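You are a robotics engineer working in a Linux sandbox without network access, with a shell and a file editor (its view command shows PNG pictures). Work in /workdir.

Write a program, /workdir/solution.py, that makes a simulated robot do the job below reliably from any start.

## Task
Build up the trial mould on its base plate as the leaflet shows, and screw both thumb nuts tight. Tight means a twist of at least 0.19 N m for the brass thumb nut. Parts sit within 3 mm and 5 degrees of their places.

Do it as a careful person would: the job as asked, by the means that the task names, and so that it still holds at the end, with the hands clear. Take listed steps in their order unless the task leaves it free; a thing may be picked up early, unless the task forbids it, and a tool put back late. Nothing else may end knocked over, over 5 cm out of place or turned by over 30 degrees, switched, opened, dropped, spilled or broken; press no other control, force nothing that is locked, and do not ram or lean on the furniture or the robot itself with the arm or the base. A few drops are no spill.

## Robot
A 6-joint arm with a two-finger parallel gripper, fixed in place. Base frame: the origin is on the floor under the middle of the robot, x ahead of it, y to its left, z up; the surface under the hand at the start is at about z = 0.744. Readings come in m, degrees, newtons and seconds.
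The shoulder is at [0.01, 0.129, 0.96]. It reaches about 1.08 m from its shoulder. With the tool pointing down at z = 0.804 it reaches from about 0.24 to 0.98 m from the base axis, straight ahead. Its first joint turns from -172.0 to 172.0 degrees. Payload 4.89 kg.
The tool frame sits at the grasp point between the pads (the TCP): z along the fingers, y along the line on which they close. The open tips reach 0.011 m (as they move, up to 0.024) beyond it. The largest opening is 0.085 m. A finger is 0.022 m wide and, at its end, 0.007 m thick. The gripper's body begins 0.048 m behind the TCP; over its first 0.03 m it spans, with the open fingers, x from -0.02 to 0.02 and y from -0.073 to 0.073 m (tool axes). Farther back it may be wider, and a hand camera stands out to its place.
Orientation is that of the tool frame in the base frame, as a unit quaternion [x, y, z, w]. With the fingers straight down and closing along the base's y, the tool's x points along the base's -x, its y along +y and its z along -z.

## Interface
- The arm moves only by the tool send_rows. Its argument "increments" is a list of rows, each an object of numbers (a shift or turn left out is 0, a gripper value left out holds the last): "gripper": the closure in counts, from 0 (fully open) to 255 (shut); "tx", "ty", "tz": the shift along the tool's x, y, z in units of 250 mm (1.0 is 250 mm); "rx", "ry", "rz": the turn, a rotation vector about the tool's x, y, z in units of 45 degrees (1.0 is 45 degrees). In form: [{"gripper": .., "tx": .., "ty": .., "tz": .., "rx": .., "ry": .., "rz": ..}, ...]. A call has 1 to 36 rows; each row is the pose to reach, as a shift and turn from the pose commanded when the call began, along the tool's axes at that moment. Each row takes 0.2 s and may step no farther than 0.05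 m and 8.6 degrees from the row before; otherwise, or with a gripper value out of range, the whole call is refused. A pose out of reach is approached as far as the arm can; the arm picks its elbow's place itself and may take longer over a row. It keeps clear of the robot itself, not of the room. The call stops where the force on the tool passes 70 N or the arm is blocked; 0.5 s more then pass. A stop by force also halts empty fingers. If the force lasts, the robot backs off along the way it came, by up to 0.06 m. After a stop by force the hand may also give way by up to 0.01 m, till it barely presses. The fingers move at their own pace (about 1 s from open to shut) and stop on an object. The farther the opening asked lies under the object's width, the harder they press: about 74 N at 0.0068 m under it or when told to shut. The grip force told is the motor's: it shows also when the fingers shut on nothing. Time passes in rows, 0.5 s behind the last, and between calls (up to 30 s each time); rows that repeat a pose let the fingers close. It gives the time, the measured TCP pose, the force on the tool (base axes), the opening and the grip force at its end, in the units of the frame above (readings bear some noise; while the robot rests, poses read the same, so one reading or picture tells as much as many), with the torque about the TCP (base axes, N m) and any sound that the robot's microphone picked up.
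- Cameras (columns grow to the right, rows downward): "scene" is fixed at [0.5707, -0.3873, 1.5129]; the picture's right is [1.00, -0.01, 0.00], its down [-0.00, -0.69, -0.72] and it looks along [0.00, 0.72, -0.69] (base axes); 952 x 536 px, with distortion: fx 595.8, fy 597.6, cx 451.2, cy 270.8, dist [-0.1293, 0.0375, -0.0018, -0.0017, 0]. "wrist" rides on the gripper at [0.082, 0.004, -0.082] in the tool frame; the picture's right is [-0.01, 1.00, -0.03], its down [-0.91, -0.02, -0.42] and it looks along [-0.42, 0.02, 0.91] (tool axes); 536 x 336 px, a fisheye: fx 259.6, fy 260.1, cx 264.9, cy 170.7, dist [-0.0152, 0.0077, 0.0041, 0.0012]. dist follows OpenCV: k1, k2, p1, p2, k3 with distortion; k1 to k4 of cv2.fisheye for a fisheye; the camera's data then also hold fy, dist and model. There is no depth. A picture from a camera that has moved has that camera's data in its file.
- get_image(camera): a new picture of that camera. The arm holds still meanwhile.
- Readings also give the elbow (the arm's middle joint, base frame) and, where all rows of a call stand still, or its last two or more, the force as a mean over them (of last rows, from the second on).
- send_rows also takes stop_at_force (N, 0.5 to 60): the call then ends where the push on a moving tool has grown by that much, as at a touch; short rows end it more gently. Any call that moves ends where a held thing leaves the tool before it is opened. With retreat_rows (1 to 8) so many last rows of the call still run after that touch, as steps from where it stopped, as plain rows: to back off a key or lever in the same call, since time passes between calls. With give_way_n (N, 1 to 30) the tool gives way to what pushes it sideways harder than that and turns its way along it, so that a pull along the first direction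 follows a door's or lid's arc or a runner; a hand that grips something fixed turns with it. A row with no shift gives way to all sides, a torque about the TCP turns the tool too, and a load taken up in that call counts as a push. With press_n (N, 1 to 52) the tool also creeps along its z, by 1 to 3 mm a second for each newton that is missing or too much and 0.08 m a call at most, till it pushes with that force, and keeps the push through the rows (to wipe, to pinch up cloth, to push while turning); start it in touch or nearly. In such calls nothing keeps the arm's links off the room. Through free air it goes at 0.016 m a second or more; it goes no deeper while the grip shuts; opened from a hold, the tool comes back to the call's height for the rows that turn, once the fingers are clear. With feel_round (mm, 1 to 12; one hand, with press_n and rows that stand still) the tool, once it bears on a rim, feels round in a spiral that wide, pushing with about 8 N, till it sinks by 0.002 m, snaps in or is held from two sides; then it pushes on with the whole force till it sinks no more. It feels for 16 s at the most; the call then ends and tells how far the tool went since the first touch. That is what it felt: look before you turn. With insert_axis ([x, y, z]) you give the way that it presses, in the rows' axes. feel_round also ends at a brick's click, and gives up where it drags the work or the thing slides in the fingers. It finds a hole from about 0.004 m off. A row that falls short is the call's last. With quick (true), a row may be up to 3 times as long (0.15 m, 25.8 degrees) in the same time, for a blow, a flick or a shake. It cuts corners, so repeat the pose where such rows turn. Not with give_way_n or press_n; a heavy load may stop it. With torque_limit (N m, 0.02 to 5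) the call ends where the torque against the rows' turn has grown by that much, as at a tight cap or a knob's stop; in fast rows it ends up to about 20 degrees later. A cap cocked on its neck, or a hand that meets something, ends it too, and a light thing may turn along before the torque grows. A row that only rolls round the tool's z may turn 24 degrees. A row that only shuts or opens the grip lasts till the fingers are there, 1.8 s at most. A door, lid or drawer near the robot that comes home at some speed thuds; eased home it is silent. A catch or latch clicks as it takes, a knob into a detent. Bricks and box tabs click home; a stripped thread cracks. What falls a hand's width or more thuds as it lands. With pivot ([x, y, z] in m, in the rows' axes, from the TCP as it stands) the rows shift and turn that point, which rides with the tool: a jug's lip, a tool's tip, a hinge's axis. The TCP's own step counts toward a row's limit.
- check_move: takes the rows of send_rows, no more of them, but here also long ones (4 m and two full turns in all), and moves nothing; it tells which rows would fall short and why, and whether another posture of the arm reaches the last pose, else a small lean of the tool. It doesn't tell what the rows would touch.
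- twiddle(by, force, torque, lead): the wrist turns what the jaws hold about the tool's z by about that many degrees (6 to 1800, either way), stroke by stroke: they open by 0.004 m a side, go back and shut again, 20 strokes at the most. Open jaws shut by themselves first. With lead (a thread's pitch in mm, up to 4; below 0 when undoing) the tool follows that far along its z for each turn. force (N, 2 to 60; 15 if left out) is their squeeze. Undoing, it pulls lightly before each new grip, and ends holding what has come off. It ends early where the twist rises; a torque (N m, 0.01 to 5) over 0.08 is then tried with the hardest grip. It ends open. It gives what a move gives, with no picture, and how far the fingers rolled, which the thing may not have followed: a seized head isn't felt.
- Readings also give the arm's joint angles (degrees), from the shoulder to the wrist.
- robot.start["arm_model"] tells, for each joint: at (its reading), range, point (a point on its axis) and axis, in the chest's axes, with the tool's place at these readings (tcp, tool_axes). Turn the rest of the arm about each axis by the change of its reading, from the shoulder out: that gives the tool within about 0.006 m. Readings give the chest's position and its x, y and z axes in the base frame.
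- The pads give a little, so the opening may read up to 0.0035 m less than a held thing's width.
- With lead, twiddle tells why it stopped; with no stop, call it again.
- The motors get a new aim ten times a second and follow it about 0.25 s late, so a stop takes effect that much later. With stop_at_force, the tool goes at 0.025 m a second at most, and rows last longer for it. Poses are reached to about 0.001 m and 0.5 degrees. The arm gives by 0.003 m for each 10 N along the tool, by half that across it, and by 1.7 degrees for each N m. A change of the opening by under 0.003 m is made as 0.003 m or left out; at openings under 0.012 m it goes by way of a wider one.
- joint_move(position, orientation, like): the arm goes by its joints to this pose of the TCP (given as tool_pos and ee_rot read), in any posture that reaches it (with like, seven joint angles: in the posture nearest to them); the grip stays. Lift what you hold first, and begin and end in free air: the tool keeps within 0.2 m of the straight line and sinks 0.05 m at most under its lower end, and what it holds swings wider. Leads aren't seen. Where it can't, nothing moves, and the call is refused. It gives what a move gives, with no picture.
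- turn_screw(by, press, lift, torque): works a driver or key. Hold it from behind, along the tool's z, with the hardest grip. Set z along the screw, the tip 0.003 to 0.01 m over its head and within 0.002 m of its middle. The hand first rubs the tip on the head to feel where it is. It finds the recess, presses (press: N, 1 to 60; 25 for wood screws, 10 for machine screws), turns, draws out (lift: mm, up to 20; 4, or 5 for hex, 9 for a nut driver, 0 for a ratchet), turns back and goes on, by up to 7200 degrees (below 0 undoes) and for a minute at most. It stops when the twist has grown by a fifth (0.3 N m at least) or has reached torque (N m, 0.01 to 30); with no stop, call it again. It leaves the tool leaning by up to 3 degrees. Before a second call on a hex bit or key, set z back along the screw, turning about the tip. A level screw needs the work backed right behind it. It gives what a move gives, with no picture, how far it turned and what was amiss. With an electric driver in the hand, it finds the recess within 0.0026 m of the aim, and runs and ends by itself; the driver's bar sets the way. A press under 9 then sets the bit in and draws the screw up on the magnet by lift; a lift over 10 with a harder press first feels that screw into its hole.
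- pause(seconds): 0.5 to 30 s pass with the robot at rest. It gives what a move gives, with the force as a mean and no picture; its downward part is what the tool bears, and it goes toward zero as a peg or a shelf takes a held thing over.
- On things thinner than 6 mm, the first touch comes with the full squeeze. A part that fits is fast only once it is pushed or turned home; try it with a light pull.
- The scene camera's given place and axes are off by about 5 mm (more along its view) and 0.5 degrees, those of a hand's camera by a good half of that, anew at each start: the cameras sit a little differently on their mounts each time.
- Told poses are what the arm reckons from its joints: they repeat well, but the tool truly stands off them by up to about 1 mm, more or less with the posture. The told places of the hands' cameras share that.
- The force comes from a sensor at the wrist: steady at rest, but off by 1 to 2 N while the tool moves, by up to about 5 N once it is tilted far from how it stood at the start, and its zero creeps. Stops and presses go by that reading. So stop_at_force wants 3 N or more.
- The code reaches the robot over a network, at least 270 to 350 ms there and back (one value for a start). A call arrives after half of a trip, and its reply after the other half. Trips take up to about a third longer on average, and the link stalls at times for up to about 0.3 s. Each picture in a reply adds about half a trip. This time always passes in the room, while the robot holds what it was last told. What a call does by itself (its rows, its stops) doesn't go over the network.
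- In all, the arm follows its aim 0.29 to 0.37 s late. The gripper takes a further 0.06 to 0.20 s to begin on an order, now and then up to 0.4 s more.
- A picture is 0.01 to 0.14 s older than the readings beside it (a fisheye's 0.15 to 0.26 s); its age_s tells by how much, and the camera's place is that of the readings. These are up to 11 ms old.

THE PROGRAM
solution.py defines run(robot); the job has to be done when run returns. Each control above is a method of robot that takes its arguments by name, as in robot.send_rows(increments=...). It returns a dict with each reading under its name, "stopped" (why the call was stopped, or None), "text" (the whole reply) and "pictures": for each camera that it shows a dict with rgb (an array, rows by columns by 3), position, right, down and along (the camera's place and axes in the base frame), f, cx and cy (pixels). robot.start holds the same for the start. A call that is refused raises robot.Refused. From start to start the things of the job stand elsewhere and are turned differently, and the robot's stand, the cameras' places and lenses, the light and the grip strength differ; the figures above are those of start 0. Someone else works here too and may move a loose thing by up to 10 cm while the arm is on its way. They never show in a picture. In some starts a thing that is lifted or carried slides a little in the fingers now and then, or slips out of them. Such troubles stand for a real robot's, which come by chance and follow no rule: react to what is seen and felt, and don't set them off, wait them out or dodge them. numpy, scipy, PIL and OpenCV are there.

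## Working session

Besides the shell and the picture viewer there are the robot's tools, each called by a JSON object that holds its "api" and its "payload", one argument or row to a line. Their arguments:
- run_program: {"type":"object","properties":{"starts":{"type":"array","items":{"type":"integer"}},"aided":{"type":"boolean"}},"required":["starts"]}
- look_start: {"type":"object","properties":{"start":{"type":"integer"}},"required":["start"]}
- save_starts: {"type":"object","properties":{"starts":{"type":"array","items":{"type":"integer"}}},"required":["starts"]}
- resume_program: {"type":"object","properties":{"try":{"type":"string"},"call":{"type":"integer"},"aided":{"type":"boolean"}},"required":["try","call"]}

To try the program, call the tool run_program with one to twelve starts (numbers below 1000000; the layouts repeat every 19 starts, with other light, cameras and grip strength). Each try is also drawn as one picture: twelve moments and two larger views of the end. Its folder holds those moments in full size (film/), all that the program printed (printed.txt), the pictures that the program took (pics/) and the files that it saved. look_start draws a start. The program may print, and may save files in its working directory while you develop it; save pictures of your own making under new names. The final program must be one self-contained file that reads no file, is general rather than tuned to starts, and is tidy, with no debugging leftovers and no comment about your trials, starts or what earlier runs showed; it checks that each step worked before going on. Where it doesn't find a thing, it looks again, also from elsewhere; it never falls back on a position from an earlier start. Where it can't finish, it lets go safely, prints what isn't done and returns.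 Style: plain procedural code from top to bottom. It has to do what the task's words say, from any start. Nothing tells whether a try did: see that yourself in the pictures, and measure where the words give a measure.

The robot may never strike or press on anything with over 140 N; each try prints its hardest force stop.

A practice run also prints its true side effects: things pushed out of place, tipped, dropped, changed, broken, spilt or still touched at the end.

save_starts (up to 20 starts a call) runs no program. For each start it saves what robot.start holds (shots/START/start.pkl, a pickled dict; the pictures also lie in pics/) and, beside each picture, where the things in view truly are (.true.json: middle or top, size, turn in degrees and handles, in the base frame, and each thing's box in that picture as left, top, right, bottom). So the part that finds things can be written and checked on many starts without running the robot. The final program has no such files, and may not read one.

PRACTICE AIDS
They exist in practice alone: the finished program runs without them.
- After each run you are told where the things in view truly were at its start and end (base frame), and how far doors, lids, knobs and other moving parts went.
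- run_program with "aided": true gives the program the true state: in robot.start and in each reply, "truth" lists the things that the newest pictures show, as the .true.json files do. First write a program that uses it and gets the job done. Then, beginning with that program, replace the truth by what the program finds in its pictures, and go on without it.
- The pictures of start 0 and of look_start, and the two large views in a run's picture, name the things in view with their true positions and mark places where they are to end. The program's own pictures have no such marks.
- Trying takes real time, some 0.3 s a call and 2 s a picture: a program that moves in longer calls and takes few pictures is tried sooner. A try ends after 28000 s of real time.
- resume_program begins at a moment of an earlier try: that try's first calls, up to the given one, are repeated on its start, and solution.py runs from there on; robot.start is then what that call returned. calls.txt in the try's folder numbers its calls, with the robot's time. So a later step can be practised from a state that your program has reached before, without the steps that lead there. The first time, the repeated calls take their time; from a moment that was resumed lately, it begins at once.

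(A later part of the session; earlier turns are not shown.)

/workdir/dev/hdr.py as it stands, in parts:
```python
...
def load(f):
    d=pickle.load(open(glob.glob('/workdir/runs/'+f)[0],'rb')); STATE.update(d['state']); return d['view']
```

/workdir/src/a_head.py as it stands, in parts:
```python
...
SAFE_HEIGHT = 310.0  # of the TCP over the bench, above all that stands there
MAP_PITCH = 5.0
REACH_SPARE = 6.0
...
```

```bash
cd /workdir && cat src/f2_locate.py src/f_room.py src/g_pick.py
```

```text
# ---------------------------------------------------------------- finding a part that lies anyhow

def middle_of(kind):
    return np.array([0, 0, height_of(kind) / 2])


def flipped(kind, pose):
    return pose @ frame(2 * middle_of(kind), rot("x", 180))


def surface_points(shape, pitch, grow=0.0):
    points = []
    for middle, half, is_round in blocks_of(shape):
        half = np.maximum(np.add(half, grow), 0.1)
        unit = block_points(0, half, pitch) / half
        if is_round:
            unit[:, :2] *= (np.abs(unit[:, :2]).max(1) / (norm(unit[:, :2], axis=1) + 1e-9))[:, None]
        points.append(middle + unit * half)
    return np.concatenate(points)


def unlike_bench(view):
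    """How much each pixel differs from the bench round it, from 0 to 1."""
    if "unlike" not in view:
        logs = np.log(cv2.GaussianBlur(view["rgb"].astype(np.float32), (0, 0), 0.7) + 12)
        bench = colour_map(view, "bench")[..., None] + np.float32(1e-4)
        off = logs - cv2.GaussianBlur(logs * bench, (0, 0), 14) / cv2.GaussianBlur(bench, (0, 0), 14)[..., None]
        light = off.mean(2)
        view["unlike"] = np.max([1 - bench[..., 0], rises(light, 0.12, 0.3), rises(-light, 0.22, 0.45),
                                 rises(norm(off - light[..., None], axis=2), 0.07, 0.15)], axis=0)
    return view["unlike"]


def unexplained(view, kind, parts):
    """How far each pixel speaks for a part of that kind against the known parts and the bench; also the known depths."""
    depth, own = np.full(view["rgb"].shape[:2], 1e4, np.float32), np.zeros(view["rgb"].shape[:2], np.float32)
    for other, pose in parts:
        points = apply(inv(camera_pose(view)) @ pose, surface_points(shape_of(other), 1.3))
        pixels, layer = to_pixels(view, points), np.full_like(depth, 1e4)
        shown = in_picture(view, pixels, 0)
        np.minimum.at(layer, tuple(np.rint(pixels[shown, ::-1]).astype(int).T), norm(points[shown], axis=1).astype(np.float32))
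        layer = cv2.erode(layer, np.ones((3, 3)))
        own, depth = np.where(layer < depth, colour_map(view, COLOURS[other]), own), np.minimum(depth, layer)
    sought, unlike = colour_map(view, COLOURS[kind]), unlike_bench(view)
    on_parts = unlike * (0.25 + 0.65 * sought - 0.25 * own - 0.15 * own * sought)
    return np.where(depth < 1e4, on_parts, unlike * (0.65 + 0.35 * sought)).astype(np.float32), depth


def stray_volume(views, kind, centre, half, parts):
    """A grid of points over the bench, and for each how well all views agree that the part fills it."""
    grid = np.stack([plane_grid(centre, half, HULL_PITCH, STATE["bench"] + z) for z in np.arange(-1, 56) * HULL_PITCH], 2)
    total, count = np.zeros((2, *grid.shape[:3]))
    for view in views:
        evidence, depth = unexplained(view, kind, parts)
        points = apply(inv(camera_pose(view)), grid).reshape(len(grid), -1, 3)
        pixels = to_pixels(view, points)
        shown = sample(clear_of_fingers(view), pixels) * (norm(points, axis=2) < sample(depth, pixels))
        total += (shown * np.log(sample(evidence, pixels) + 0.05)).reshape(total.shape)
        count += shown.reshape(total.shape)
    filled = np.exp((total - 0.4 * (len(views) - count) / len(views)) / np.maximum(count, 1)) * rises(count, 0.5, 2)
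    filled[..., 0] = 0
    return grid, filled


def stray_guesses(kind, grid, filled, count):
    """(score, pose) for poses in which the part fills the volume and has nothing round it, by a random search."""
    shape, middle, rng = shape_of(kind), middle_of(kind), np.random.default_rng(0)
    inner, outer = (rng.choice(surface_points(shape, 1.5, grow), 70) - middle for grow in (-1.5, 4))
    size = norm(inner, axis=1).max()

    def mean_filled(places, axes, points):
        cells = np.rint((places[:, None] + points @ axes.transpose(0, 2, 1) - grid[0, 0, 0]) / HULL_PITCH).astype(int)
        values = filled.take(np.ravel_multi_index((cells[..., 1], cells[..., 0], cells[..., 2]), filled.shape, mode="clip"))
        return values.mean(1), (cells[..., 2] < 1).mean(1)

    def merit(places, axes):
        (inside, sunk), (outside, below) = mean_filled(places, axes, inner), mean_filled(places, axes, outer)
        return inside - 2 * sunk - 0.6 * outside

    chances = filled.ravel() ** 6 + 1e-12
    places = grid.reshape(-1, 3)[rng.choice(filled.size, 40000, p=chances / chances.sum())]
    square = Rotation.from_euler("ZYX", np.column_stack([rng.uniform(0, 360, 20000), 90 * rng.integers(0, 4, (20000, 2))]), True)
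    axes = np.concatenate([square.as_matrix(), Rotation.from_quat(rng.normal(size=(20000, 4))).as_matrix()])
    scores = merit(places, axes)
    for kept, stride in ((3000, 6), (1500, 4), (800, 3), (500, 2), (400, 1.2)):
        best = np.argsort(-scores)[:kept]
        places, axes, scores = places[best], axes[best], scores[best]
        for _ in range(16):
            moved = places + rng.normal(0, stride / 2, (kept, 3))
            turned = Rotation.from_rotvec(rng.normal(0, stride / size / 1.5, (kept, 3))).as_matrix() @ axes
            tried = merit(moved, turned)
            better = tried > scores
            places[better], axes[better], scores[better] = moved[better], turned[better], tried[better]
    guesses, columns = [], slice(2, 3) if is_round(kind) else slice(0, 3)
    for i in np.argsort(-scores):
        if len(guesses) < count and not any(norm(places[i] - places[j]) < 5 and np.abs((axes[i] * axes[j]).sum(0)[columns]).min()
                                            > np.cos(min(6 / size, 0.45)) for j in guesses):
            guesses.append(i)
    return [frame(places[i], axes[i]) @ frame(-middle) for i in guesses], lambda pose: merit(apply(pose, middle)[None], pose[None, :3, :3])[0]


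def fit_freely(views, kind, guess, others, reaches=(4, 3, 2, 2)):
    """Fits all of a part's pose, turning it about its middle."""
    middle = frame(middle_of(kind))
    lowered = {name: items - np.array({"holes": [0, 0, 1, 0], "pockets": [0, 0, 1, 0, 0]}.get(name, [0, 0, 0, 0, 1, 1])) * middle[2, 3]
               for name, items in shape_of(kind).items()}
    pose, agreed = fit_pose(views, lowered, guess @ middle, [4, 4, 4, 20, 20, 0 if is_round(kind) else 20], reaches, others, guess[:3, :3])
    return pose @ inv(middle), agreed


def find_stray(views, kind, centre, half):
    """(score, pose) for the likeliest pose of a part that may lie or lean anyhow."""
    parts = [(other, pose) for other, pose in known_parts() if norm(pose[:2, 3] - centre[:2]) < half + 250]
    guesses, merit = stray_guesses(kind, *stray_volume(views, kind, centre, half, parts), 14)
    if kind not in EITHER_WAY_UP:
        guesses += [flipped(kind, guess) for guess in guesses]
    found = []
    for guess in guesses:
        near = [(shape_of(other), pose) for other, pose in parts if norm(pose[:2, 3] - guess[:2, 3]) < 170]
        pose, agreed = fit_freely(views, kind, guess, near)
        found.append((agreed * np.sqrt(max(merit(pose), 0)), pose, agreed, merit(pose)))
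    return sorted(found, key=lambda item: -item[0])


# ---------------------------------------------------------------- keeping clear of things

def known_parts(but=None):
    """(kind, pose) of the base plate, of what has been fitted to it, and of the rack and the loose parts."""
    return ([("base", STATE["base"])] + [(kind, STATE["base"] @ seat) for kind, seat in STATE["fitted"]]
            + [(part["kind"], part["pose"]) for part in STATE["loose"] if part is not but and not part.get("lost")])


def known_things(but=None):
    return [(shape_of(kind), pose) for kind, pose in known_parts(but)]


def blocks_of(shape):
    """(middle, half sizes, whether it is round) for each of a shape's bodies."""
    return ([((x, y, (low + high) / 2), (a, b, (high - low) / 2), False) for x, y, a, b, low, high in shape.get("boxes", [])]
            + [((x, y, (low + high) / 2), (max(a, b), max(a, b), (high - low) / 2), True)
               for x, y, a, b, low, high in shape.get("cones", [])])


def block_points(middle, half, pitch):
    """Points on the faces of a box."""
    steps = [np.linspace(-1, 1, int(np.ceil(2 * size / pitch)) + 1) for size in half]
    cube = np.stack(np.meshgrid(*steps), -1).reshape(-1, 3)
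    return middle + cube[np.abs(cube).max(1) == 1] * half


def silhouettes(view, things):
    mask = np.zeros(view["rgb"].shape[:2], np.uint8)
    for shape, pose in things:
        for middle, half, _ in blocks_of(shape):
            pixels = project(view, apply(pose, block_points(middle, half, 15)))
            pixels = pixels[norm(pixels - view["c"], axis=1) < 1.5 * view["f"][0]]
            if len(pixels):
                cv2.fillConvexPoly(mask, cv2.convexHull(np.round(pixels).astype(np.int32)), 1)
    return mask


def kit_mask(view):
    return cv2.dilate(silhouettes(view, known_things()), np.ones((7, 7)))


def distance_to(mask, pitch):
    return (pitch * ndimage.distance_transform_edt(~mask) if mask.any() else np.full(mask.shape, 500)).astype(np.float32)


def carve(views, columns):
    """Which points over a foot may belong to the thing: no view shows the bench through them, and not all show the kit."""
    bare, strange = np.zeros((2, *columns.shape[:2]), bool)
    for view in views:
        pixels, bench = project(view, columns), (colour_map(view, "bench") > 0.5) & (clear_of_fingers(view) > 0)
        blur = 6 * view["f"][0] / norm(columns - camera_pose(view)[:3, 3], axis=2)
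        bare |= sample(distance_to(~bench, 1), pixels) > blur
        strange |= sample(distance_to(~bench & (kit_mask(view) == 0), 1), pixels) <= blur
    return strange & ~bare if views else ~bare


def map_clutter(views, side_views=()):
    """Maps the bench's top, and the room that is taken by things that aren't of the kit."""
    grid = plane_grid(STATE["base"][:2, 3], WORK_HALF, MAP_PITCH, STATE["bench"])
    bare, strange, seen = np.zeros((3, *grid.shape[:2]))
    for view in views:
        pixels, way = project(view, grid), camera_pose(view)[:3, 3] - grid
        bench, kit = sample(colour_map(view, "bench"), pixels), sample(kit_mask(view), pixels) > 0
        weight = (sample(clear_of_fingers(view), pixels) > 0.99) * (way[..., 2] / norm(way, axis=2)) ** 6 * (1 - kit / 2)
        bare, strange, seen = bare + weight * bench, strange + weight * (1 - bench) * ~kit, seen + weight
    cells = np.argwhere(ndimage.binary_opening(bare > 0.7 * seen, iterations=6))
    corners = cv2.boxPoints(cv2.minAreaRect(cells[:, ::-1].astype(np.int32)))
    top = cv2.fillConvexPoly(np.zeros(seen.shape, np.uint8), np.round(corners).astype(np.int32), 1)
    inside = distance_to(top == 0, MAP_PITCH)
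    feet = ndimage.binary_opening(ndimage.binary_closing((strange > 0.55 * seen) & (inside > 15)), np.ones((4, 4)))
    heights = CLUTTER_HEIGHT * feet
    leaflet = distance_to(distance_to(~feet, MAP_PITCH) > 70, MAP_PITCH) < 105
    if leaflet.any():
        _, (wide, deep), turn = cv2.minAreaRect(grid[leaflet & feet][:, :2].astype(np.float32))
        back = rot("z", turn + 90 * (wide > deep))[:, 0]
        depth = (grid[leaflet & feet] - STATE["base"][:3, 3]) @ back
        heights[leaflet & feet] = np.minimum(25 + LEAFLET_SLOPE * (np.abs(depth) - np.abs(depth).min()), CLUTTER_HEIGHT)
    labels, count = ndimage.label(feet & ~leaflet)
    things = [grid[labels == label].mean(0) for label in range(1, count + 1)]
    levels = np.arange(0, CLUTTER_HEIGHT + 120, MAP_PITCH)
    taken = levels < heights[..., None]
    for spot, pair in side_views:
        foot = labels == 1 + np.argmin([norm(thing - spot) for thing in things] or [0])
        if foot.any():
            taken[foot] &= (levels < LOW_CLUTTER) | carve(pair, grid[foot][:, None] + levels[:, None] * [0, 0, 1])
    pieces = ndimage.label(taken, np.ones((3, 3, 3)))[0]
    STATE["map"] = {"corner": grid[0, 0], "edge": inside, "things": things,
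                    "clutter": distance_to(np.isin(pieces, pieces[..., 0][feet]), MAP_PITCH)}


def from_map(layer, points):
    """How far the points lie from the clutter, or inside the bench's edge."""
    values = STATE["map"][layer]
    cells = (np.asarray(points) - STATE["map"]["corner"]) / MAP_PITCH
    return ndimage.map_coordinates(values, cells.T[[1, 0, 2][:values.ndim]], order=1, mode="nearest")


def hand_balls(opening, held=None):
    """x, y, z and radius of balls that cover the hand and what it holds, in the tool's frame."""
    points = [block_points(middle, half, 8 if half[0] < 15 else 14) for middle, half, _ in blocks_of(finger_shape(opening, 0))]
    points += [block_points(middle, half, 14) for middle, half, _ in blocks_of(HAND)]
    if held:
        points += [apply(held["pose"], block_points(middle, half, 14)) for middle, half, _ in blocks_of(shape_of(held["kind"]))]
    points = np.concatenate(points)
    return np.vstack([np.column_stack([points, np.zeros(len(points))]), [(0, 0, z, 40) for z in (-140, -170, -200)]])


def body_balls(pose, hand):
    """The hand's balls at that tool pose, and more for the wrist and the forearm."""
    arm = arm_posture(pose)
    joints = [arm["hand"], arm["middle"], arm["hand"] + 40 * pose[:3, 2], arm["wrist"] - 30 * arm["side"]]
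    joints += [arm["wrist"] + t * (arm[end] - arm["wrist"]) for end in ("middle", "elbow") for t in (0.15, 0.3, 0.5)]
    return np.vstack([apply(pose, hand[:, :3]), joints]), np.append(hand[:, 3], np.full(len(joints), 48.0))


def gap_to_things(points, radii, things):
    gap = 99.0
    for shape, pose in things:
        blocks = blocks_of(shape)
        size = max(norm(middle) + norm(half) for middle, half, _ in blocks)
        near = norm(points - pose[:3, 3], axis=1) - radii < size + 40
        if near.any():
            local = apply(inv(pose), points[near])
            for middle, half, is_round in blocks:
                off = np.abs(local - middle)
                if is_round:
                    off[:, 0], off[:, 1] = np.hypot(off[:, 0], off[:, 1]), 0
                gap = min(gap, (norm(np.maximum(off - half, 0), axis=1) - radii[near]).min())
    return gap


def gap_to_clutter(points, radii):
    return (from_map("clutter", points) - radii).min()


def gaps(pose, hand, things):
    points, radii = body_balls(pose, hand)
    return gap_to_things(points, radii, things), gap_to_clutter(points, radii)


def travel(goal, opening=None):
    """Goes up, across and down to the goal, as low as the things on the way allow."""
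    start, things = STATE["aim"], known_things()
    hand = hand_balls(max(STATE["opening"], opening or 0), STATE["held"])
    ceiling = STATE["bench"] + CLUTTER_HEIGHT + 25 + hand[:, 2].max()
    for height in np.append(np.arange(max(start[2, 3], goal[2, 3]), ceiling, 20), ceiling):
        ends = [within_reach(at_height(pose, height)) for pose in (start, goal)]
        wanted = min(40, *(gaps(pose, hand, [])[1] - 6 for pose in ends))
        way = (gaps(within_reach(pose), hand, things) for pose in [ends[0]] + poses_between(*ends, 20.0))
        if all(to_things > 18 and to_clutter > wanted for to_things, to_clutter in way):
            break
    corners = [start, *ends, goal]
    legs = [poses_between(a, b, 38.0) for a, b in zip(corners, corners[1:])]
    return send([within_reach(pose) for leg in legs for pose in leg + leg[-1:]], opening)


# ---------------------------------------------------------------- picking up and setting down

def is_round(kind):
    return "boxes" not in SHAPES[kind]


def grasp_pose(spot, axes, width):
    """The tool pose at which the pads meet a part over the spot and reach down to the spot's height."""
    tip = tip_reach(width)
    lowest = min((axes @ [x, y, tip])[2] for x in (-11, 11) for y in (-width / 2 - 6, width / 2 + 6))
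    return at_height(frame(spot - axes @ [0, 0, tip - 9], axes), spot[2] - lowest)


def grasp_choices(part):
    """(cost, tool pose, width) for the ways to take a part. An upright hand costs least; a tilted one reaches farther."""
    kind, pose = part["kind"], part["pose"]
    width, tips = STATE["scale"] * np.array(GRIPS[kind])
    if is_round(kind):
        sides = [(turn, width, 0) for turn in range(0, 360, 10)]
    else:
        length = 2 * shape_of(kind)["boxes"][0][2]
        sides = [(0, width, 0), (180, width, 0)] + [(turn, length, REGRIP_COST) for turn in (90, 270) if length < 70]
    long = not is_round(kind) and length > 100
    for turn, across, cost in sides:
        for pitch in (0, 3, -3, 6, -6, 10, -10, 15, -15, 21, -21, 28, -28, 35, -35, 42, 50):
            for lean in (0, 3, -3, 6, -6) if long else (0,):
                axes = pointing(yaw_of(pose) + turn, pitch, lean)
                for along in (0, -0.15, 0.15, -0.3, 0.3) if long else (0,):
                    askew = lean or along or abs(pitch) > (0 if kind == "thumb nut" else 10)
                    spot = apply(pose, [along * length if along else 0, 0, tips])
                    yield (cost + abs(pitch) + 6 * abs(lean) + 80 * abs(along) + REGRIP_COST * bool(askew),
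                           grasp_pose(spot, axes, across), across)


def crowding(pose, hand, things):
    """A cost that grows as the hand and the arm come near other things; infinite where they would touch a part."""
    points, radii = body_balls(pose, hand)
    behind_fingers = (pose[:3, 3] - points) @ pose[:3, 2] > 30
    to_things = min(gap_to_things(points, radii, things), (points[:, 2] - radii)[behind_fingers].min() - STATE["bench"] - 5)
    to_clutter = gap_to_clutter(points, radii)
    if to_things < 1:
        return np.inf
    return 1.5 * max(0, 10 - to_things) ** 2 + 0.08 * max(0, 40 - to_clutter) ** 2


def plan_grasp(part):
    """The cheapest grasp that the arm reaches, or None."""
    things, best, hands = known_things(but=part), {"cost": np.inf}, {}
    for cost, pose, width in sorted(grasp_choices(part), key=lambda choice: choice[0]):
        if cost >= best["cost"]:
            break
        if not (reachable(pose, REACH_SPARE + 3) and reachable(shifted(pose, [0, 0, 50]))):
            continue
        for play in (14, 8):
            opening = min(width + play, OPEN)
            if opening not in hands:
                hands[opening] = hand_balls(opening)
            total = cost + 14 - play + abs(arm_posture(pose)["roll"] - 60) / 100 + crowding(pose, hands[opening], things)
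            total += 100 * sum(norm(turn_between(pose, blocked)) < 25 for blocked in part.get("blocked", []))
            if total < best["cost"]:
                best = {"cost": total, "pose": pose, "width": width, "opening": opening, "regrip": cost >= REGRIP_COST}
    return best if "pose" in best else None


def views_round(spot, count):
    """Pictures of a spot on the bench from several sides."""
    views, hand = [], hand_balls(OPEN)
    for turn in (-125, -45, 45, 125)[:count]:
        pose = within_reach(viewing_pose(spot, 310, pointing(heading_to(spot) + turn, -5)))
        while min(gaps(pose, hand, known_things())) < 25:
            pose = within_reach(shifted(pose, [0, 0, 20]))
        travel(pose, OPEN)
        views.append(look())
        keep(views[-1], 'round')  #D
    return views


def find_again(part):
    """Looks for a part that isn't where it was: first near by, then all over the bench."""
    kind, spot = part["kind"], np.append(part["pose"][:2, 3], STATE["bench"])
    taken = [other["pose"][:2, 3] for other in STATE["loose"] if other is not part and other["kind"] != "rack"]
    for views, half in ((lambda: views_round(spot, 4), 140), (lambda: survey_views(STATE["base"], 40), 600)):
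        for score, pose in find_standing(views(), kind, spot, half, 2):
            log('  again', kind, '%.2f' % score, pose[:3, 3])  #D
            if score > 0.5 and all(norm(pose[:2, 3] - other) > 12 for other in taken):
                part["pose"] = pose
                return True
    return False


def sight(part, views, height=0.0):
    """Fits the part's pose to the views. False if the last of them doesn't show the part there."""
    shape, others = shape_of(part["kind"]), known_things(but=part)
    pose, _ = fit_pose(views, shape, part["pose"], standing_spread(part["kind"], height), others=others)
    match = match_edges(views[-1], shape, pose, 2, others)
    agreed = agreement([match] if match else [])
    log('  sight', part['kind'], pose[:3, 3], pose[:3, 3] - part['pose'][:3, 3], 'agree %.2f' % agreed)  #D
    keep(views[-1], 'sight ' + part['kind'], [(shape, pose)])  #D
    if agreed > 0.35:
        part["pose"] = pose
    return agreed > 0.35


def squared_up(kind, held):
    """A part's pose in the hand once the pads have centred it and turned it to lie flat against them."""
    up = held[:3, 2] * [1, 0, 1] / norm(held[[0, 2], 2])
    square = np.column_stack([np.cross([0, 1, 0], up), [0, 1, 0], up])
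    turn = 0 if is_round(kind) else 90 * round(yaw_of(square.T @ held[:3, :3]) / 90)
    return frame(held[:3, 3] * [1, 0, 1], square @ rot("z", turn))


def pick_up(part, grasp):
    """Takes the part and lifts it. False if the part wasn't there or the grip failed."""
    kind = part["kind"]
    rise = [0, 0, height_of(kind) - GRIPS[kind][1] + 45]
    log('pick', kind, angles_of(grasp['pose']), 'cost %.0f' % grasp['cost'])  #D
    travel(within_reach(shifted(grasp["pose"], rise)), grasp["opening"])
    planned_for, above = part["pose"], look()
    if not sight(part, [above]):
        return False
    goal = part["pose"] @ inv(planned_for) @ grasp["pose"]
    over = within_reach(shifted(goal, rise))
    arrived = send(poses_between(STATE["aim"], over, 5) + poses_between(over, goal, 5), stop_at_force=7)
    if not arrived:
        log('  BLOCKED', (STATE['pose'] - goal)[:3, 3])  #D
        part.setdefault("blocked", []).append(goal)
    if not (arrived and sight(part, [above, look()], 0.7)):
        move(over, step=15)
        return False
    set_opening(0)
    held = inv(STATE["pose"]) @ part["pose"]
    log('  in tool', held[:3, 3], 'width %.1f of %.1f' % (STATE['opening'], grasp['width']), STATE['force'])  #D
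    if not -5 < STATE["opening"] - grasp["width"] < 2:
        set_opening(grasp["opening"])
        move(over, step=15)
        return False
    STATE["loose"] = [other for other in STATE["loose"] if other is not part]
    STATE["held"] = {"kind": kind, "pose": squared_up(kind, held), "opening": STATE["opening"]}
    move(over, step=15)
    return True


def let_go(play=10):
    held, STATE["held"] = STATE["held"], None
    set_opening(min(OPEN, held["opening"] + play))


def plan_set_down():
    """A place on the bench for the held part, with room for the hand now and for an upright hand afterward."""
    held, things = STATE["held"], known_things()
    size = max(norm(half[:2]) for _, half, _ in blocks_of(shape_of(held["kind"])))
    spots = plane_grid(STATE["base"][:2, 3], 480, 20, STATE["bench"]).reshape(-1, 3)
    spots = spots[(from_map("edge", spots) > size + 40) & (from_map("clutter", spots) > size + 30)]
    choices = []
    for spot in spots:
        room = gap_to_things(spot[None] + [0, 0, 5], np.array([size]), things)
        if room > 12 and arm_posture(frame(spot, DOWN))["spare"] > 40:
            cost = norm(spot - STATE["pose"][:3, 3]) / 20 + max(0, 40 - room) + max(0, 140 - from_map("clutter", [spot])[0]) / 4
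            choices.append((cost, spot))
    hand, best = hand_balls(held["opening"] + 10), (np.inf, None)
    for cost, spot in sorted(choices, key=lambda choice: choice[0])[:80]:
        for yaw in range(0, 360, 20) if cost < best[0] else ():
            place = frame(spot, rot("z", yaw))
            pose = place @ inv(held["pose"])
            if reachable(shifted(pose, [0, 0, 50])):
                winding = abs(arm_posture(pose)["roll"] - arm_posture(STATE["pose"])["roll"])
                best = min(best, (cost + winding / 40 + crowding(pose, hand, things), place), key=lambda choice: choice[0])
    return best[1]


def set_down():
    """Stands the held part on the bench and lets it go."""
    held, place = STATE["held"], plan_set_down()
    goal = place @ inv(held["pose"])
    log('set down', place[:3, 3], angles_of(goal))  #D
    travel(shifted(goal, [0, 0, 12]))
    if STATE["held"]:
        move(shifted(goal, [0, 0, -8]), step=2, stop_at_force=4)
    if STATE["held"]:
        log('  down at', (STATE['pose'] @ held['pose'])[:3, 3] - place[:3, 3])  #D
        let_go()
        STATE["loose"].append({"kind": held["kind"], "pose": place})
        move(shifted(goal, [0, 0, 45]), step=10)


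def take(kind):
    """Gets a part of that kind into the hand, held so that it can be fitted."""
    for _ in range(8):
        parts = [part for part in STATE["loose"] if part["kind"] == kind]
        for part in parts:
            if part.get("lost"):
                part["lost"] = not find_again(part)
        plans = [(plan_grasp(part), part) for part in parts if not part.get("lost")]
        plans = [plan for plan in plans if plan[0]]
        if not plans:
            return False
        grasp, part = min(plans, key=lambda plan: plan[0]["cost"])
        part["lost"] = not pick_up(part, grasp)
        if STATE["held"] and grasp["regrip"]:
            set_down()
        if STATE["held"]:
            return True
    return False
```

```bash
cd /workdir && cat src/h_fit.py src/z_run.py dev/dbg.py dev/hdr.py dev/t12.py dev/p9.py dev/S dev/build.sh dev/R dev/K; ls runs
```

```text
# ---------------------------------------------------------------- fitting a part

def settle(place):
    """Brings the held part to the place. The arm stops a little differently each time, so it tries till it is near."""
    held = STATE["held"]
    marks = [(x, y, 0) for x, y, _, _ in shape_of(held["kind"]).get("holes", [(0, 0, 0, 0)])]
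    goal, detour = place @ inv(held["pose"]), []
    for attempt in range(8):
        if not send(detour + poses_between(STATE["aim"], goal) + [goal] * 2):
            break
        mend_aim()
        miss = apply(STATE["pose"] @ held["pose"], marks) - apply(place, marks)
        turn = turn_between(goal, STATE["pose"])
        log('   settle', miss.mean(0), turn, '%.2f' % norm(miss[:, :2], axis=1).max())  #D
        if norm(miss[:, :2], axis=1).max() < 0.42 + 0.04 * attempt:
            break
        goal = frame(place[:3, 3] - STATE["pose"][:3, :3] @ held["pose"][:3, 3], goal[:3, :3])
        askew = np.radians(abs(turn[2])) * norm(marks, axis=1).max() > 0.2
        detour = [frame(goal[:3, 3] + [2.5, 2.5, 0], rot("z", 1.5 * askew) @ goal[:3, :3])]


def check_hold(view):
    """Measures how the part sits in the fingers, where it may have slid. False if the picture doesn't show it."""
    held, tool = STATE["held"], tool_pose(view)
    shape, axes = shape_of(held["kind"]), tool[:3, :3]
    pose, agreed = fit_pose([view], shape, tool @ held["pose"], [0.5, 0.3, 0.1, 0, 0.05, 0.1], (3, 2, 2), axes=axes)
    slides = [fit_pose([view], shape, shifted(tool @ held["pose"], [0, 0, -sunk]), [3, 0.3, 3, 0, 4, 0.1], axes=axes)
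              for sunk in (0, 3, 6)]
    slid, agreed_slid = max(slides, key=lambda fit: fit[1])
    for p, a in ((pose, agreed), (slid, agreed_slid)): log('  held %.2f' % a, (inv(tool) @ p - held['pose'])[:3, 3], turn_between(held['pose'], inv(tool) @ p), 'w %.1f' % STATE['opening'])  #D
    if agreed_slid > agreed + 0.04:
        log('SLID')  #D
        pose, agreed = slid, agreed_slid
    keep(view, 'hover ' + held['kind'], [(shape, pose)])  #D
    if agreed > SEEN:
        held["pose"] = inv(tool) @ pose
    return agreed > SEEN


def way_round(seat):
    """The seat, turned the way round that leaves the hand the most room."""
    held = STATE["held"]
    across = 90 if held["kind"] in ("ejector pin", "leader pin") else 0

    def cost(turned):
        pose = STATE["base"] @ turned @ inv(held["pose"])
        looks_outward = turned[:3, 0] @ seat[:3, 3] > 1
        return (1e4 * (not reachable(shifted(pose, [0, 0, 100]))) + 3 * looks_outward + abs(arm_posture(pose)["roll"]) / 100
                + min(1e3, crowding(pose, hand_balls(held["opening"] + 8), known_things())))

    return min((seat @ frame([0, 0, 0], rot("z", turn)) for turn in (across, across - 180)), key=cost)


def line_up(seat, entry):
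    """Holds the part just over its guides. False if it has slipped out or has to be taken anew."""
    held = STATE["held"]
    kind, over = held["kind"], at_height(way_round(seat), entry + 9)
    travel(STATE["base"] @ over @ inv(held["pose"]))
    view = look()
    if not (STATE["held"] and check_hold(view)):
        return False
    if abs(angles_of(STATE["base"] @ over @ inv(held["pose"]))[1]) > (3 if kind == "thumb nut" else 14):
        return False
    covers = [(shape_of(other), STATE["base"] @ place) for other, place in STATE["fitted"]]
    covers.append((shape_of(kind), STATE["pose"] @ held["pose"]))
    base, agreed = fit_pose([view], shape_of("base"), STATE["base"], [0.2, 0.2, 0, 0, 0, 0], (2, 2), covers)
    log('  base %.2f' % agreed, (inv(STATE['base']) @ base)[:3, 3])  #D
    settle((base if agreed > 0.55 else STATE["base"]) @ at_height(over, entry + 5))
    return STATE["held"] is not None


def height_over(seat, held):
    return (inv(STATE["base"] @ seat) @ STATE["pose"] @ held["pose"])[2, 3]


def lower_onto(seat, near_enough, force):
    """Lowers the held part, feeling round where it catches. True once it bears on something near enough to its seat."""
    held = STATE["held"]
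    for attempt in range(4):
        if attempt:
            send([STATE["aim"]] * 2, press_n=force, feel_round=3, insert_axis=(-STATE["aim"][2, :3]).tolist())
            log('  felt', (inv(STATE["base"] @ seat) @ STATE["pose"] @ held["pose"])[:3, 3], STATE['force'])  #D
        if STATE["held"]:
            move(shifted(STATE["aim"], [0, 0, -height_over(seat, held) - 8]), step=5, stop_at_force=force)
        log('  lowered', (inv(STATE["base"] @ seat) @ STATE["pose"] @ held["pose"])[:3, 3], STATE['force'])  #D
        if not STATE["held"] or height_over(seat, held) < near_enough:
            break
    return STATE["held"] is not None and height_over(seat, held) < near_enough


def seen_over(view, kind, seat):
    """How high over its seat the picture shows the part; None if it doesn't show it there."""
    place = STATE["base"] @ seat
    fits = [fit_pose([view], shape_of(kind), shifted(place, [0, 0, z]), [0.1, 0.3, 3, 0, 0, 0], others=known_things())
            for z in (0, 4, 8)]
    pose, agreed = max(fits, key=lambda fit: fit[1])
    log('  seen over %.2f' % agreed, (inv(place) @ pose)[:3, 3])  #D
    keep(view, 'check ' + kind, [(shape_of(kind), pose)])  #D
    return pose[2, 3] - place[2, 3] if agreed > SEEN + 0.05 else None


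def screw_down(seat):
    """Runs the nut between the fingers down its stud. True once it sits on the core plate and has taken the twist."""
    place, width = STATE["base"] @ seat, STATE["scale"] * GRIPS["thumb nut"][0]
    for _ in range(8):
        reply = note(STATE["robot"].twiddle(by=1800, force=20, torque=NUT_TWIST, lead=1.25))
        STATE["aim"] = STATE["pose"]
        log('  twiddled', reply['stopped'], (inv(place) @ STATE['pose'])[:3, 3], angles_of(STATE['pose']), STATE['opening'])  #D
        set_opening(width + 12)
        height = seen_over(look(), "thumb nut", seat)
        if height is None:
            return False
        if height < SEATED and "torque asked" in str(reply["stopped"]):
            return True
        spot = place[:3, 3] + [0, 0, max(height, 0) + GRIPS["thumb nut"][1]]
        move(grasp_pose(spot, pointing(angles_of(STATE["pose"])[0]), width), step=5, stop_at_force=6)
    return False


def fit_held(seat, entry):
    """Puts the held part into its seat. True if it is then seen there."""
    held = STATE["held"]
    kind, is_nut = held["kind"], held["kind"] == "thumb nut"
    for _ in range(2):
        if not line_up(seat, entry):
            break
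        over = shifted(STATE["aim"], [0, 0, 15])
        if lower_onto(seat, *((13, 6) if is_nut else (SEATED, 10))):
            if kind == 'leader pin': move(shifted(STATE['aim'], [0, 0, -15]), step=2, stop_at_force=30); log('  pushed', height_over(seat, held), STATE['force'])  #D
            let_go()
            done = screw_down(seat) if is_nut else True
            move(at_height(STATE["aim"], over[2, 3]), step=15)
            height = seen_over(look(), kind, seat)
            return done and height is not None and height < 3.5
        move(at_height(STATE["aim"], over[2, 3]), step=10)
        if not STATE["held"]:
            break
    if STATE["held"]:
        set_down()
    return False


# ---------------------------------------------------------------- the job

def fit_part(kind, seat, entry):
    for _ in range(5):
        if not take(kind):
            return False
        if fit_held(seat, entry):
            STATE["fitted"].append((kind, seat))
            return True
    return False


def run(robot):
    begin(robot)
    if not survey():
        print("Not done: the base plate wasn't found.")
        return
    rest(); save_state('0')  #D
    for kind, places, height, entry in STEPS:
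        for x, y in places:
            if not fit_part(kind, frame(STATE["scale"] * np.array([x, y, height])), STATE["scale"] * entry):
                print("Not done:", kind)
                return
            rest(); save_state(len(STATE['fitted']))  #D
    move(within_reach(at_height(STATE["aim"], STATE["bench"] + SAFE_HEIGHT)))
import pickle, os
np.set_printoptions(precision=2, suppress=True, linewidth=200)
LOG = []
KEPT = []
def log(*a):
    r = STATE.get('reply') or {}
    LOG.append('%6.1f ' % r.get('time_s', 0) + ' '.join(str(x) for x in a))
    open('log.txt', 'a').write(LOG[-1] + '\n')
def raw(v): return {k: v[k] for k in ('rgb','told','f','c','dist','fisheye','opening')}
def snapshot(): return pickle.loads(pickle.dumps({k: v for k, v in STATE.items() if k not in ('robot', 'reply', 'views', 'map')}))
def keep(view, tag, items=()):
    KEPT.append(tag)
    s = snapshot(); s.pop('map', None)
    pickle.dump(dict(view=raw(view), tag=tag, items=items, state=s), open('k%03d_%s.pkl' % (len(KEPT), tag.replace(' ', '_')), 'wb'))
def save_state(tag):
    pickle.dump(snapshot(), open('state_%s.pkl' % tag, 'wb'))
    if not os.path.exists('map.pkl'): pickle.dump(dict(STATE['map'], clutter=np.minimum(STATE['map']['clutter'], 255).astype(np.uint8)), open('map.pkl', 'wb'))
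    log('state', tag)
def restore(robot, path):
    STATE.clear(); STATE.update(pickle.load(open('/workdir/runs/' + path, 'rb'))); STATE['robot'] = robot
    STATE['map'] = pickle.load(open('/workdir/runs/' + path.split('/')[0] + '/map.pkl', 'rb')); STATE['map']['clutter'] = STATE['map']['clutter'].astype(np.float32)
    rest()

USUAL = ('stopped', 'text', 'time_s', 'tool_pos', 'ee_rot', 'ft_force', 'mean force', 'wrist_torque', 'width', 'finger_force', 'joint', 'elbow', 'chest', 'pictures')
def brief(reply): return ''
def heard(reply):
    t = ' '.join(l for l in reply['text'].split('\n') if not l.startswith(USUAL))
    if t.strip(): log('   SAYS', t)
import sys, pickle, json, time
sys.path.insert(0,'/workdir/dev')
import cv2, numpy as np
from numpy.linalg import inv, norm
from scipy.spatial.transform import Rotation
from show import montage
np.set_printoptions(precision=2,suppress=True,linewidth=200)
import glob
for _f in sorted(glob.glob('/workdir/src/*.py')): exec(compile(open(_f).read(),_f,'exec'))
STATE['camera_fix']=np.eye(4)
def overlay(view, items, sc=4, pad=12):
    px=[visible_outline(view,s,p)[2] for s,p in items]; px=np.concatenate(px)
    if not len(px): return np.zeros((10,10,3),np.uint8)
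    x0,y0=np.maximum(px.min(0).astype(int)-pad,0); x1,y1=px.max(0).astype(int)+pad
    im=cv2.resize(view['rgb'][y0:y1,x0:x1],None,fx=sc,fy=sc,interpolation=cv2.INTER_CUBIC)
    im=(255*(im/255.)**.75).astype(np.uint8)
    for p in px: cv2.circle(im,tuple(np.round(((p-[x0,y0]+.5)*sc-.5)*8).astype(int)),6,(255,0,255),-1,cv2.LINE_AA,3)
    return im
def surveys(pattern='runs/00[678]_*'):
    for f in sorted(glob.glob('/workdir/'+pattern+'/survey.pkl')):
        d=pickle.load(open(f,'rb')); n=int(f.split('start')[1].split('/')[0]); STATE.clear(); STATE.update(d['state'])
        d['n']=n; d['truth']=json.load(open(f'/workdir/shots/{n%19}/pics/000_scene.true.json'))['things']
        T={x['name']:x for x in d['truth']}
        d['scale']=(T['silver core plate']['size'][0]*184+T['black ejector plate']['size'][0]*126+T['ejector pin']['size'][2]*73)*1000/(184**2+126**2+73**2); d['bench']=1000*T['silver core plate']['foot_top_z'][0]
        yield d
NAMES={'black ejector plate':'ejector plate','red retainer plate':'retainer plate','silver core plate':'core plate','ejector pin':'ejector pin','brass stop collar':'stop collar','blue return spring':'return spring','grey riser block':'riser block','copper core insert':'core insert','black leader pin':'leader pin','brass thumb nut':'thumb nut'}
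def calibrated(which=None):
    D=pickle.load(open('/workdir/dev/cal.pkl','rb'))
    for k in sorted(D):
        if which is None or k in which:
            d=D[k]; STATE.clear(); STATE.update(d['state']); d['k']=k
            yield d
def worlds(which=None):
    F=pickle.load(open('/workdir/dev/found.pkl','rb'))
    for d in calibrated(which):
        STATE.update(fitted=[],held=None,loose=[dict(kind=k,pose=p) for k,ps in F[d['k']].items() for p in ps])
        map_clutter(d['views']+d['close'])
        yield d
def mosaic(views,c,half,pitch):
    g=plane_grid(c,half,pitch,STATE['bench']); acc=0; tot=0
    for v in views:
        px=project(v,g); w=sample(clear_of_fingers(v),px)/norm(g-camera_pose(v)[:3,3],axis=2)**14*1e36
        acc=acc+sample(v['rgb'],px)*w[...,None]; tot=tot+w
    return (acc/np.maximum(tot,1e-12)[...,None]).astype(np.uint8)
def log(*a): pass
def keep(*a): pass
def triangulate(obs,x0):
    from scipy.optimize import least_squares
    r=least_squares(lambda p:np.concatenate([project(v,p[None])[0]-q for v,q in obs]),x0); return r.x,r.cost
def load(f):
    d=pickle.load(open(glob.glob('/workdir/runs/'+f)[0],'rb')); STATE.update(d['state']); return d['view']
from hdr import *
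def crop(v,kind,pose,n=150):
    px=visible_outline(v,shape_of(kind),pose,known_things())[2]
    c=project(v,apply(pose,middle_of(kind))[None])[0]; r=max(22,np.abs(px-c).max()+8) if len(px) else 40
    sc=n/2/r; M=np.array([[sc,0,n/2-sc*c[0]],[0,sc,n/2-sc*c[1]]])
    im=cv2.warpAffine(v['rgb'],M,(n,n),flags=cv2.INTER_CUBIC); im=(255*(im/255.)**.8).astype(np.uint8)
    for p in px: cv2.circle(im,tuple(np.round((M@[*p,1])*8).astype(int)),4,(255,0,255),-1,cv2.LINE_AA,3)
    return im
def one(run):
    out=[]; strays=[]
    for f in sorted(glob.glob(run+'/drop*.pkl')):
        d=pickle.load(open(f,'rb')); STATE.update(d['state']); kind=d['kind']; t=time.time()
        STATE['loose']=[p for p in STATE['loose'] if not p.get('lost')]+strays
        F=find_stray(d['views'],kind,d['spot'],130); sc,pose,ag,me=F[0]
        m=apply(pose,middle_of(kind))
        err=min([norm(1000*np.array(x['middle'])-m) for x in d['truth'] if NAMES.get(x['name'])==kind] or [-1])
        rival=[x[0] for x in F if norm(apply(x[1],middle_of(kind))-m)>4 or (abs if kind in EITHER_WAY_UP else float)(x[1][:3,2]@pose[:3,2])<.95][:1] or [0]
        tag=run[-3:]+'/'+f[-6:-4]
        out.append((tag,'%s %-14s sc %.2f ag %.2f me %.2f rival %.2f tilt %3.0f h %2.0f err %.1f %.0fs'%(tag,kind,sc,ag,me,rival[0],np.degrees(np.arccos(np.clip(pose[2,2],-1,1))),m[2]-STATE['bench'],err,time.time()-t),crop(d['views'][1],kind,pose),err>2.5 or err<0 or rival[0]>.9*sc or ag<.5))
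        if ag>.4: strays.append(dict(kind=kind,pose=pose))
    return out
if __name__=='__main__':
    from multiprocessing import Pool
    R=sum(Pool(2).map(one,sorted(glob.glob('/workdir/runs/021*'+(sys.argv[1] if len(sys.argv)>1 else ''))),1),[])
    for r in R:
        if r[3]: print(r[1])
    print(len(R),sum(r[3] for r in R)); open('/tmp/t12.txt','w').write('\n'.join(r[1] for r in R))
    montage([r[2] for r in R],11,'/workdir/v/a.png',1,[r[0] for r in R])
def run(robot):
    begin(robot); survey(); rest(); save_state('0')
    rng = np.random.default_rng(int(STATE['bench'] * 100))
    kinds = ['ejector pin', 'leader pin', 'thumb nut', 'return spring', 'riser block', 'core insert', 'stop collar', 'ejector pin', 'retainer plate',
             'leader pin', 'thumb nut', 'return spring', 'ejector plate', 'ejector pin', 'riser block', 'core plate']
    for i, kind in enumerate(kinds):
        plans = [(plan_grasp(p), p) for p in STATE['loose'] if p['kind'] == kind]
        plans = [p for p in plans if p[0] and p[0]['cost'] < 60]
        if not plans: continue
        g, part = min(plans, key=lambda p: p[0]['cost'])
        if not pick_up(part, g) or not STATE['held']: continue
        t = rng.choice([0.05, 0.2, 0.6, 0.9])
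        spot = (1 - t) * part['pose'][:3, 3] + t * STATE['base'][:3, 3]; spot[2] = STATE['bench']
        tilt = 5 if 'plate' in kind else 40
        goal = within_reach(frame(spot + [0, 0, 60 + STATE['held']['pose'][2, 3]], pointing(angles_of(STATE['aim'])[0], rng.uniform(.3, 1) * tilt, rng.uniform(-.6, .6) * tilt)))
        while min(gaps(goal, hand_balls(OPEN, STATE['held']), known_things())) < 15: goal = within_reach(shifted(goal, [0, 0, 10]))
        travel(goal)
        if STATE['held']: let_go(30)
        move(within_reach(shifted(STATE['aim'], [0, 0, 60])))
        views = views_round(spot, 4)
        truth = robot.get_image(camera='wrist').get('truth')
        pickle.dump(dict(kind=kind, spot=spot, views=[raw(v) for v in views], state=snapshot(), truth=truth), open('drop%02d.pkl' % i, 'wb'))
def keep(*a): pass
#!/usr/bin/env python3
# S [run prefix]: anomalies of the runs of the last batch
import sys,glob,re,time
print(time.ctime())
pre=sys.argv[1] if len(sys.argv)>1 else sorted(glob.glob('/workdir/runs/*'))[-1].split('/')[-1][:3]
for d in sorted(glob.glob('/workdir/runs/%s*'%pre)):
    try: L=open(d+'/log.txt').read().splitlines()
    except OSError: print(d,'no log'); continue
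    n=int(d.split('start')[-1]); st=[l for l in L if ' state ' in l]
    print('==',d.split('/')[-1],'layout',n%19,st[-1] if st else '')
    pick=None
    for l in L:
        t=l[7:].strip(); show=False
        if t.startswith('pick'): pick=l; continue
        if t.startswith('survey'): show='parts 20' not in t or float(t.split()[1])<.6
        elif t.startswith('sight'): show=float(t.split()[-1])<.5
        elif t.startswith('seen over'): show=float(t.split()[2])<.5 or abs(float(t.strip(' ]').split()[-1]))>1.8
        elif t.startswith('twiddled'): show=not re.search('None|torque asked',t)
        elif t.startswith('SAYS'): show=not re.search('fingers rolled|first touch',t)
        elif t.startswith('STOP'): show=not re.search('left the tool|sank and bears',t)
        else: show=not re.match('settle|held|base|mend|in tool|state|lowered|rough|thing|pushed',t)
        if show:
            if pick: print(pick); pick=None
            print(re.sub(r'  +',' ',l)[:230])
#!/bin/bash
cd /workdir; cat src/*.py "$@" > solution.py; python3 -m py_compile solution.py && date
#!/bin/bash
# R run state devfile : builds a resume program and prints the call number
cd /workdir; sed -i "s#restore(robot,'[^']*')#restore(robot,'$1/state_$2.pkl')#" $3; dev/build.sh dev/dbg.py $3
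t=$(grep "state $2\$" runs/$1/log.txt | tail -1 | awk '{print $1}'); grep " $t s" runs/$1/calls.txt
#!/usr/bin/env python3
# K scale overlay(0/1) crop(x0,y0,x1,y1 or -) files...
import sys; sys.path.insert(0,'/workdir/dev')
from hdr import *
sc=float(sys.argv[1]); ims=[]; labs=[]
for f in sys.argv[4:]:
    d=pickle.load(open(f,'rb')); STATE.update(d['state']); v=d['view']
    x0,y0,x1,y1=[int(a) for a in sys.argv[3].split(',')] if sys.argv[3]!='-' else (0,0,*v['rgb'].shape[1::-1])
    im=cv2.resize(v['rgb'][y0:y1,x0:x1],None,fx=sc,fy=sc,interpolation=cv2.INTER_CUBIC); im=(255*(im/255.)**.8).astype(np.uint8)
    if sys.argv[2]=='1':
        for s,p in d['items']:
            for q in visible_outline(v,s,p)[2]: cv2.circle(im,tuple(np.round(((q-[x0,y0]+.5)*sc-.5)*8).astype(int)),5,(255,0,255),-1,cv2.LINE_AA,3)
    ims.append(im); labs.append(f.split('/')[-1][:-4])
montage(ims,max(1,min(len(ims),1700//ims[0].shape[1])),'/workdir/v/a.png',1,labs)
002_start0
003_start0
004_start0
006_start14
007_start1
007_start11
007_start19
007_start21
007_start25
007_start27
007_start29
007_start3
007_start42
007_start5
007_start7
007_start9
008_start12
008_start13
008_start15
008_start16
008_start17
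008_start18
009_start18
010_start18
011_start18
012_start18
013_start18
014_start18
015_start18
016_start0
017_start0
019_start0
020_start100
020_start101
020_start96
020_start97
020_start98
020_start99
021_start103
021_start104
021_start106
021_start108
021_start111
```

```bash
cd /workdir && sed -i 's/^MAP_PITCH = 5.0/MAP_PITCH = 5.0\nHULL_PITCH = 2.5/' src/a_head.py && cd dev && time OMP_NUM_THREADS=1 timeout 560 python3 t12.py
```

```text
multiprocessing.pool.RemoteTraceback: 
"""
Traceback (most recent call last):
  File "/workdir/dev/t12.py", line 16, in one
    err=min([norm(1000*np.array(x['middle'])-m) for x in d['truth'] if NAMES.get(x['name'])==kind] or [-1])
                                ~^^^^^^^^^^
KeyError: 'middle'
"""

The above exception was the direct cause of the following exception:

Traceback (most recent call last):
  File "/workdir/dev/t12.py", line 24, in <module>
    R=sum(Pool(2).map(one,sorted(glob.glob('/workdir/runs/021*'+(sys.argv[1] if len(sys.argv)>1 else ''))),1),[])
          ~~~~~~~~~~~^^^^^^^^^^^^^^^^^^^^^^^^^^^^^^^^^^^^^^^^^^^^^^^^^^^^^^^^^^^^^^^^^^^^^^^^^^^^^^^^^^^^^^^^
KeyError: 'middle'

real	0m6.686s
user	0m11.024s
sys	0m0.595s
```

```bash
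cd /workdir/dev && python3 -c "
import pickle,glob
f=sorted(glob.glob('/workdir/runs/021*/drop*.pkl')); print(len(f))
d=pickle.load(open(f[3],'rb'))
for x in d['truth']: print(x)
"
```

```text
71
{'name': 'black ejector plate', 'centre': [0.395, 0.722, 0.738], 'size': [0.117, 0.046, 0.011], 'yaw': -40.0, 'tilt': 0, 'foot_top_z': [0.732, 0.743]}
{'name': 'red retainer plate', 'centre': [0.468, 0.834, 0.737], 'size': [0.117, 0.046, 0.009], 'yaw': -72.0, 'tilt': 0, 'foot_top_z': [0.732, 0.741]}
{'name': 'silver core plate', 'centre': [0.278, 0.621, 0.741], 'size': [0.17, 0.054, 0.019], 'yaw': -40.0, 'tilt': 0, 'foot_top_z': [0.732, 0.751]}
{'name': 'ejector pin', 'centre': [0.737, 0.548, 0.776], 'size': [0.012, 0.012, 0.067], 'yaw': 127.0, 'tilt': 0, 'foot_top_z': [0.742, 0.81]}
{'name': 'ejector pin', 'centre': [0.602, 0.581, 0.752], 'size': [0.012, 0.012, 0.067], 'yaw': -157.0, 'tilt': 92, 'foot_top_z': [0.743, 0.761]}
{'name': 'ejector pin', 'centre': [0.799, 0.535, 0.776], 'size': [0.012, 0.012, 0.067], 'yaw': -23.0, 'tilt': 0, 'foot_top_z': [0.742, 0.81]}
{'name': 'ejector pin', 'centre': [0.83, 0.529, 0.776], 'size': [0.012, 0.012, 0.067], 'yaw': 55.0, 'tilt': 0, 'foot_top_z': [0.742, 0.81]}
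{'name': 'brass stop collar', 'centre': [0.622, 0.753, 0.737], 'size': [0.019, 0.018, 0.009], 'yaw': -85.0, 'tilt': 0, 'foot_top_z': [0.732, 0.741]}
{'name': 'blue return spring', 'centre': [0.496, 0.556, 0.744], 'size': [0.017, 0.016, 0.024], 'yaw': -66.0, 'tilt': 180, 'foot_top_z': [0.732, 0.756]}
{'name': 'grey riser block', 'centre': [0.468, 0.556, 0.759], 'size': [0.022, 0.054, 0.055], 'yaw': 165.0, 'tilt': 0, 'foot_top_z': [0.732, 0.787]}
{'name': 'copper core insert', 'centre': [0.757, 0.475, 0.742], 'size': [0.031, 0.041, 0.019], 'yaw': 59.0, 'tilt': 0, 'foot_top_z': [0.732, 0.752]}
{'name': 'black leader pin', 'centre': [0.48, 0.531, 0.739], 'size': [0.014, 0.014, 0.044], 'yaw': 4.0, 'tilt': 94, 'foot_top_z': [0.729, 0.748]}
{'name': 'brass stop collar', 'centre': [0.67, 0.331, 0.737], 'size': [0.019, 0.018, 0.009], 'yaw': -17.0, 'tilt': 0, 'foot_top_z': [0.732, 0.741]}
{'name': 'blue return spring', 'centre': [0.85, 0.172, 0.744], 'size': [0.017, 0.016, 0.024], 'yaw': -56.0, 'tilt': 0, 'foot_top_z': [0.732, 0.756]}
{'name': 'grey riser block', 'centre': [0.666, 0.429, 0.759], 'size': [0.022, 0.054, 0.055], 'yaw': -31.0, 'tilt': 0, 'foot_top_z': [0.732, 0.787]}
{'name': 'copper core insert', 'centre': [0.967, 0.394, 0.742], 'size': [0.031, 0.041, 0.019], 'yaw': 22.0, 'tilt': 0, 'foot_top_z': [0.732, 0.752]}
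```

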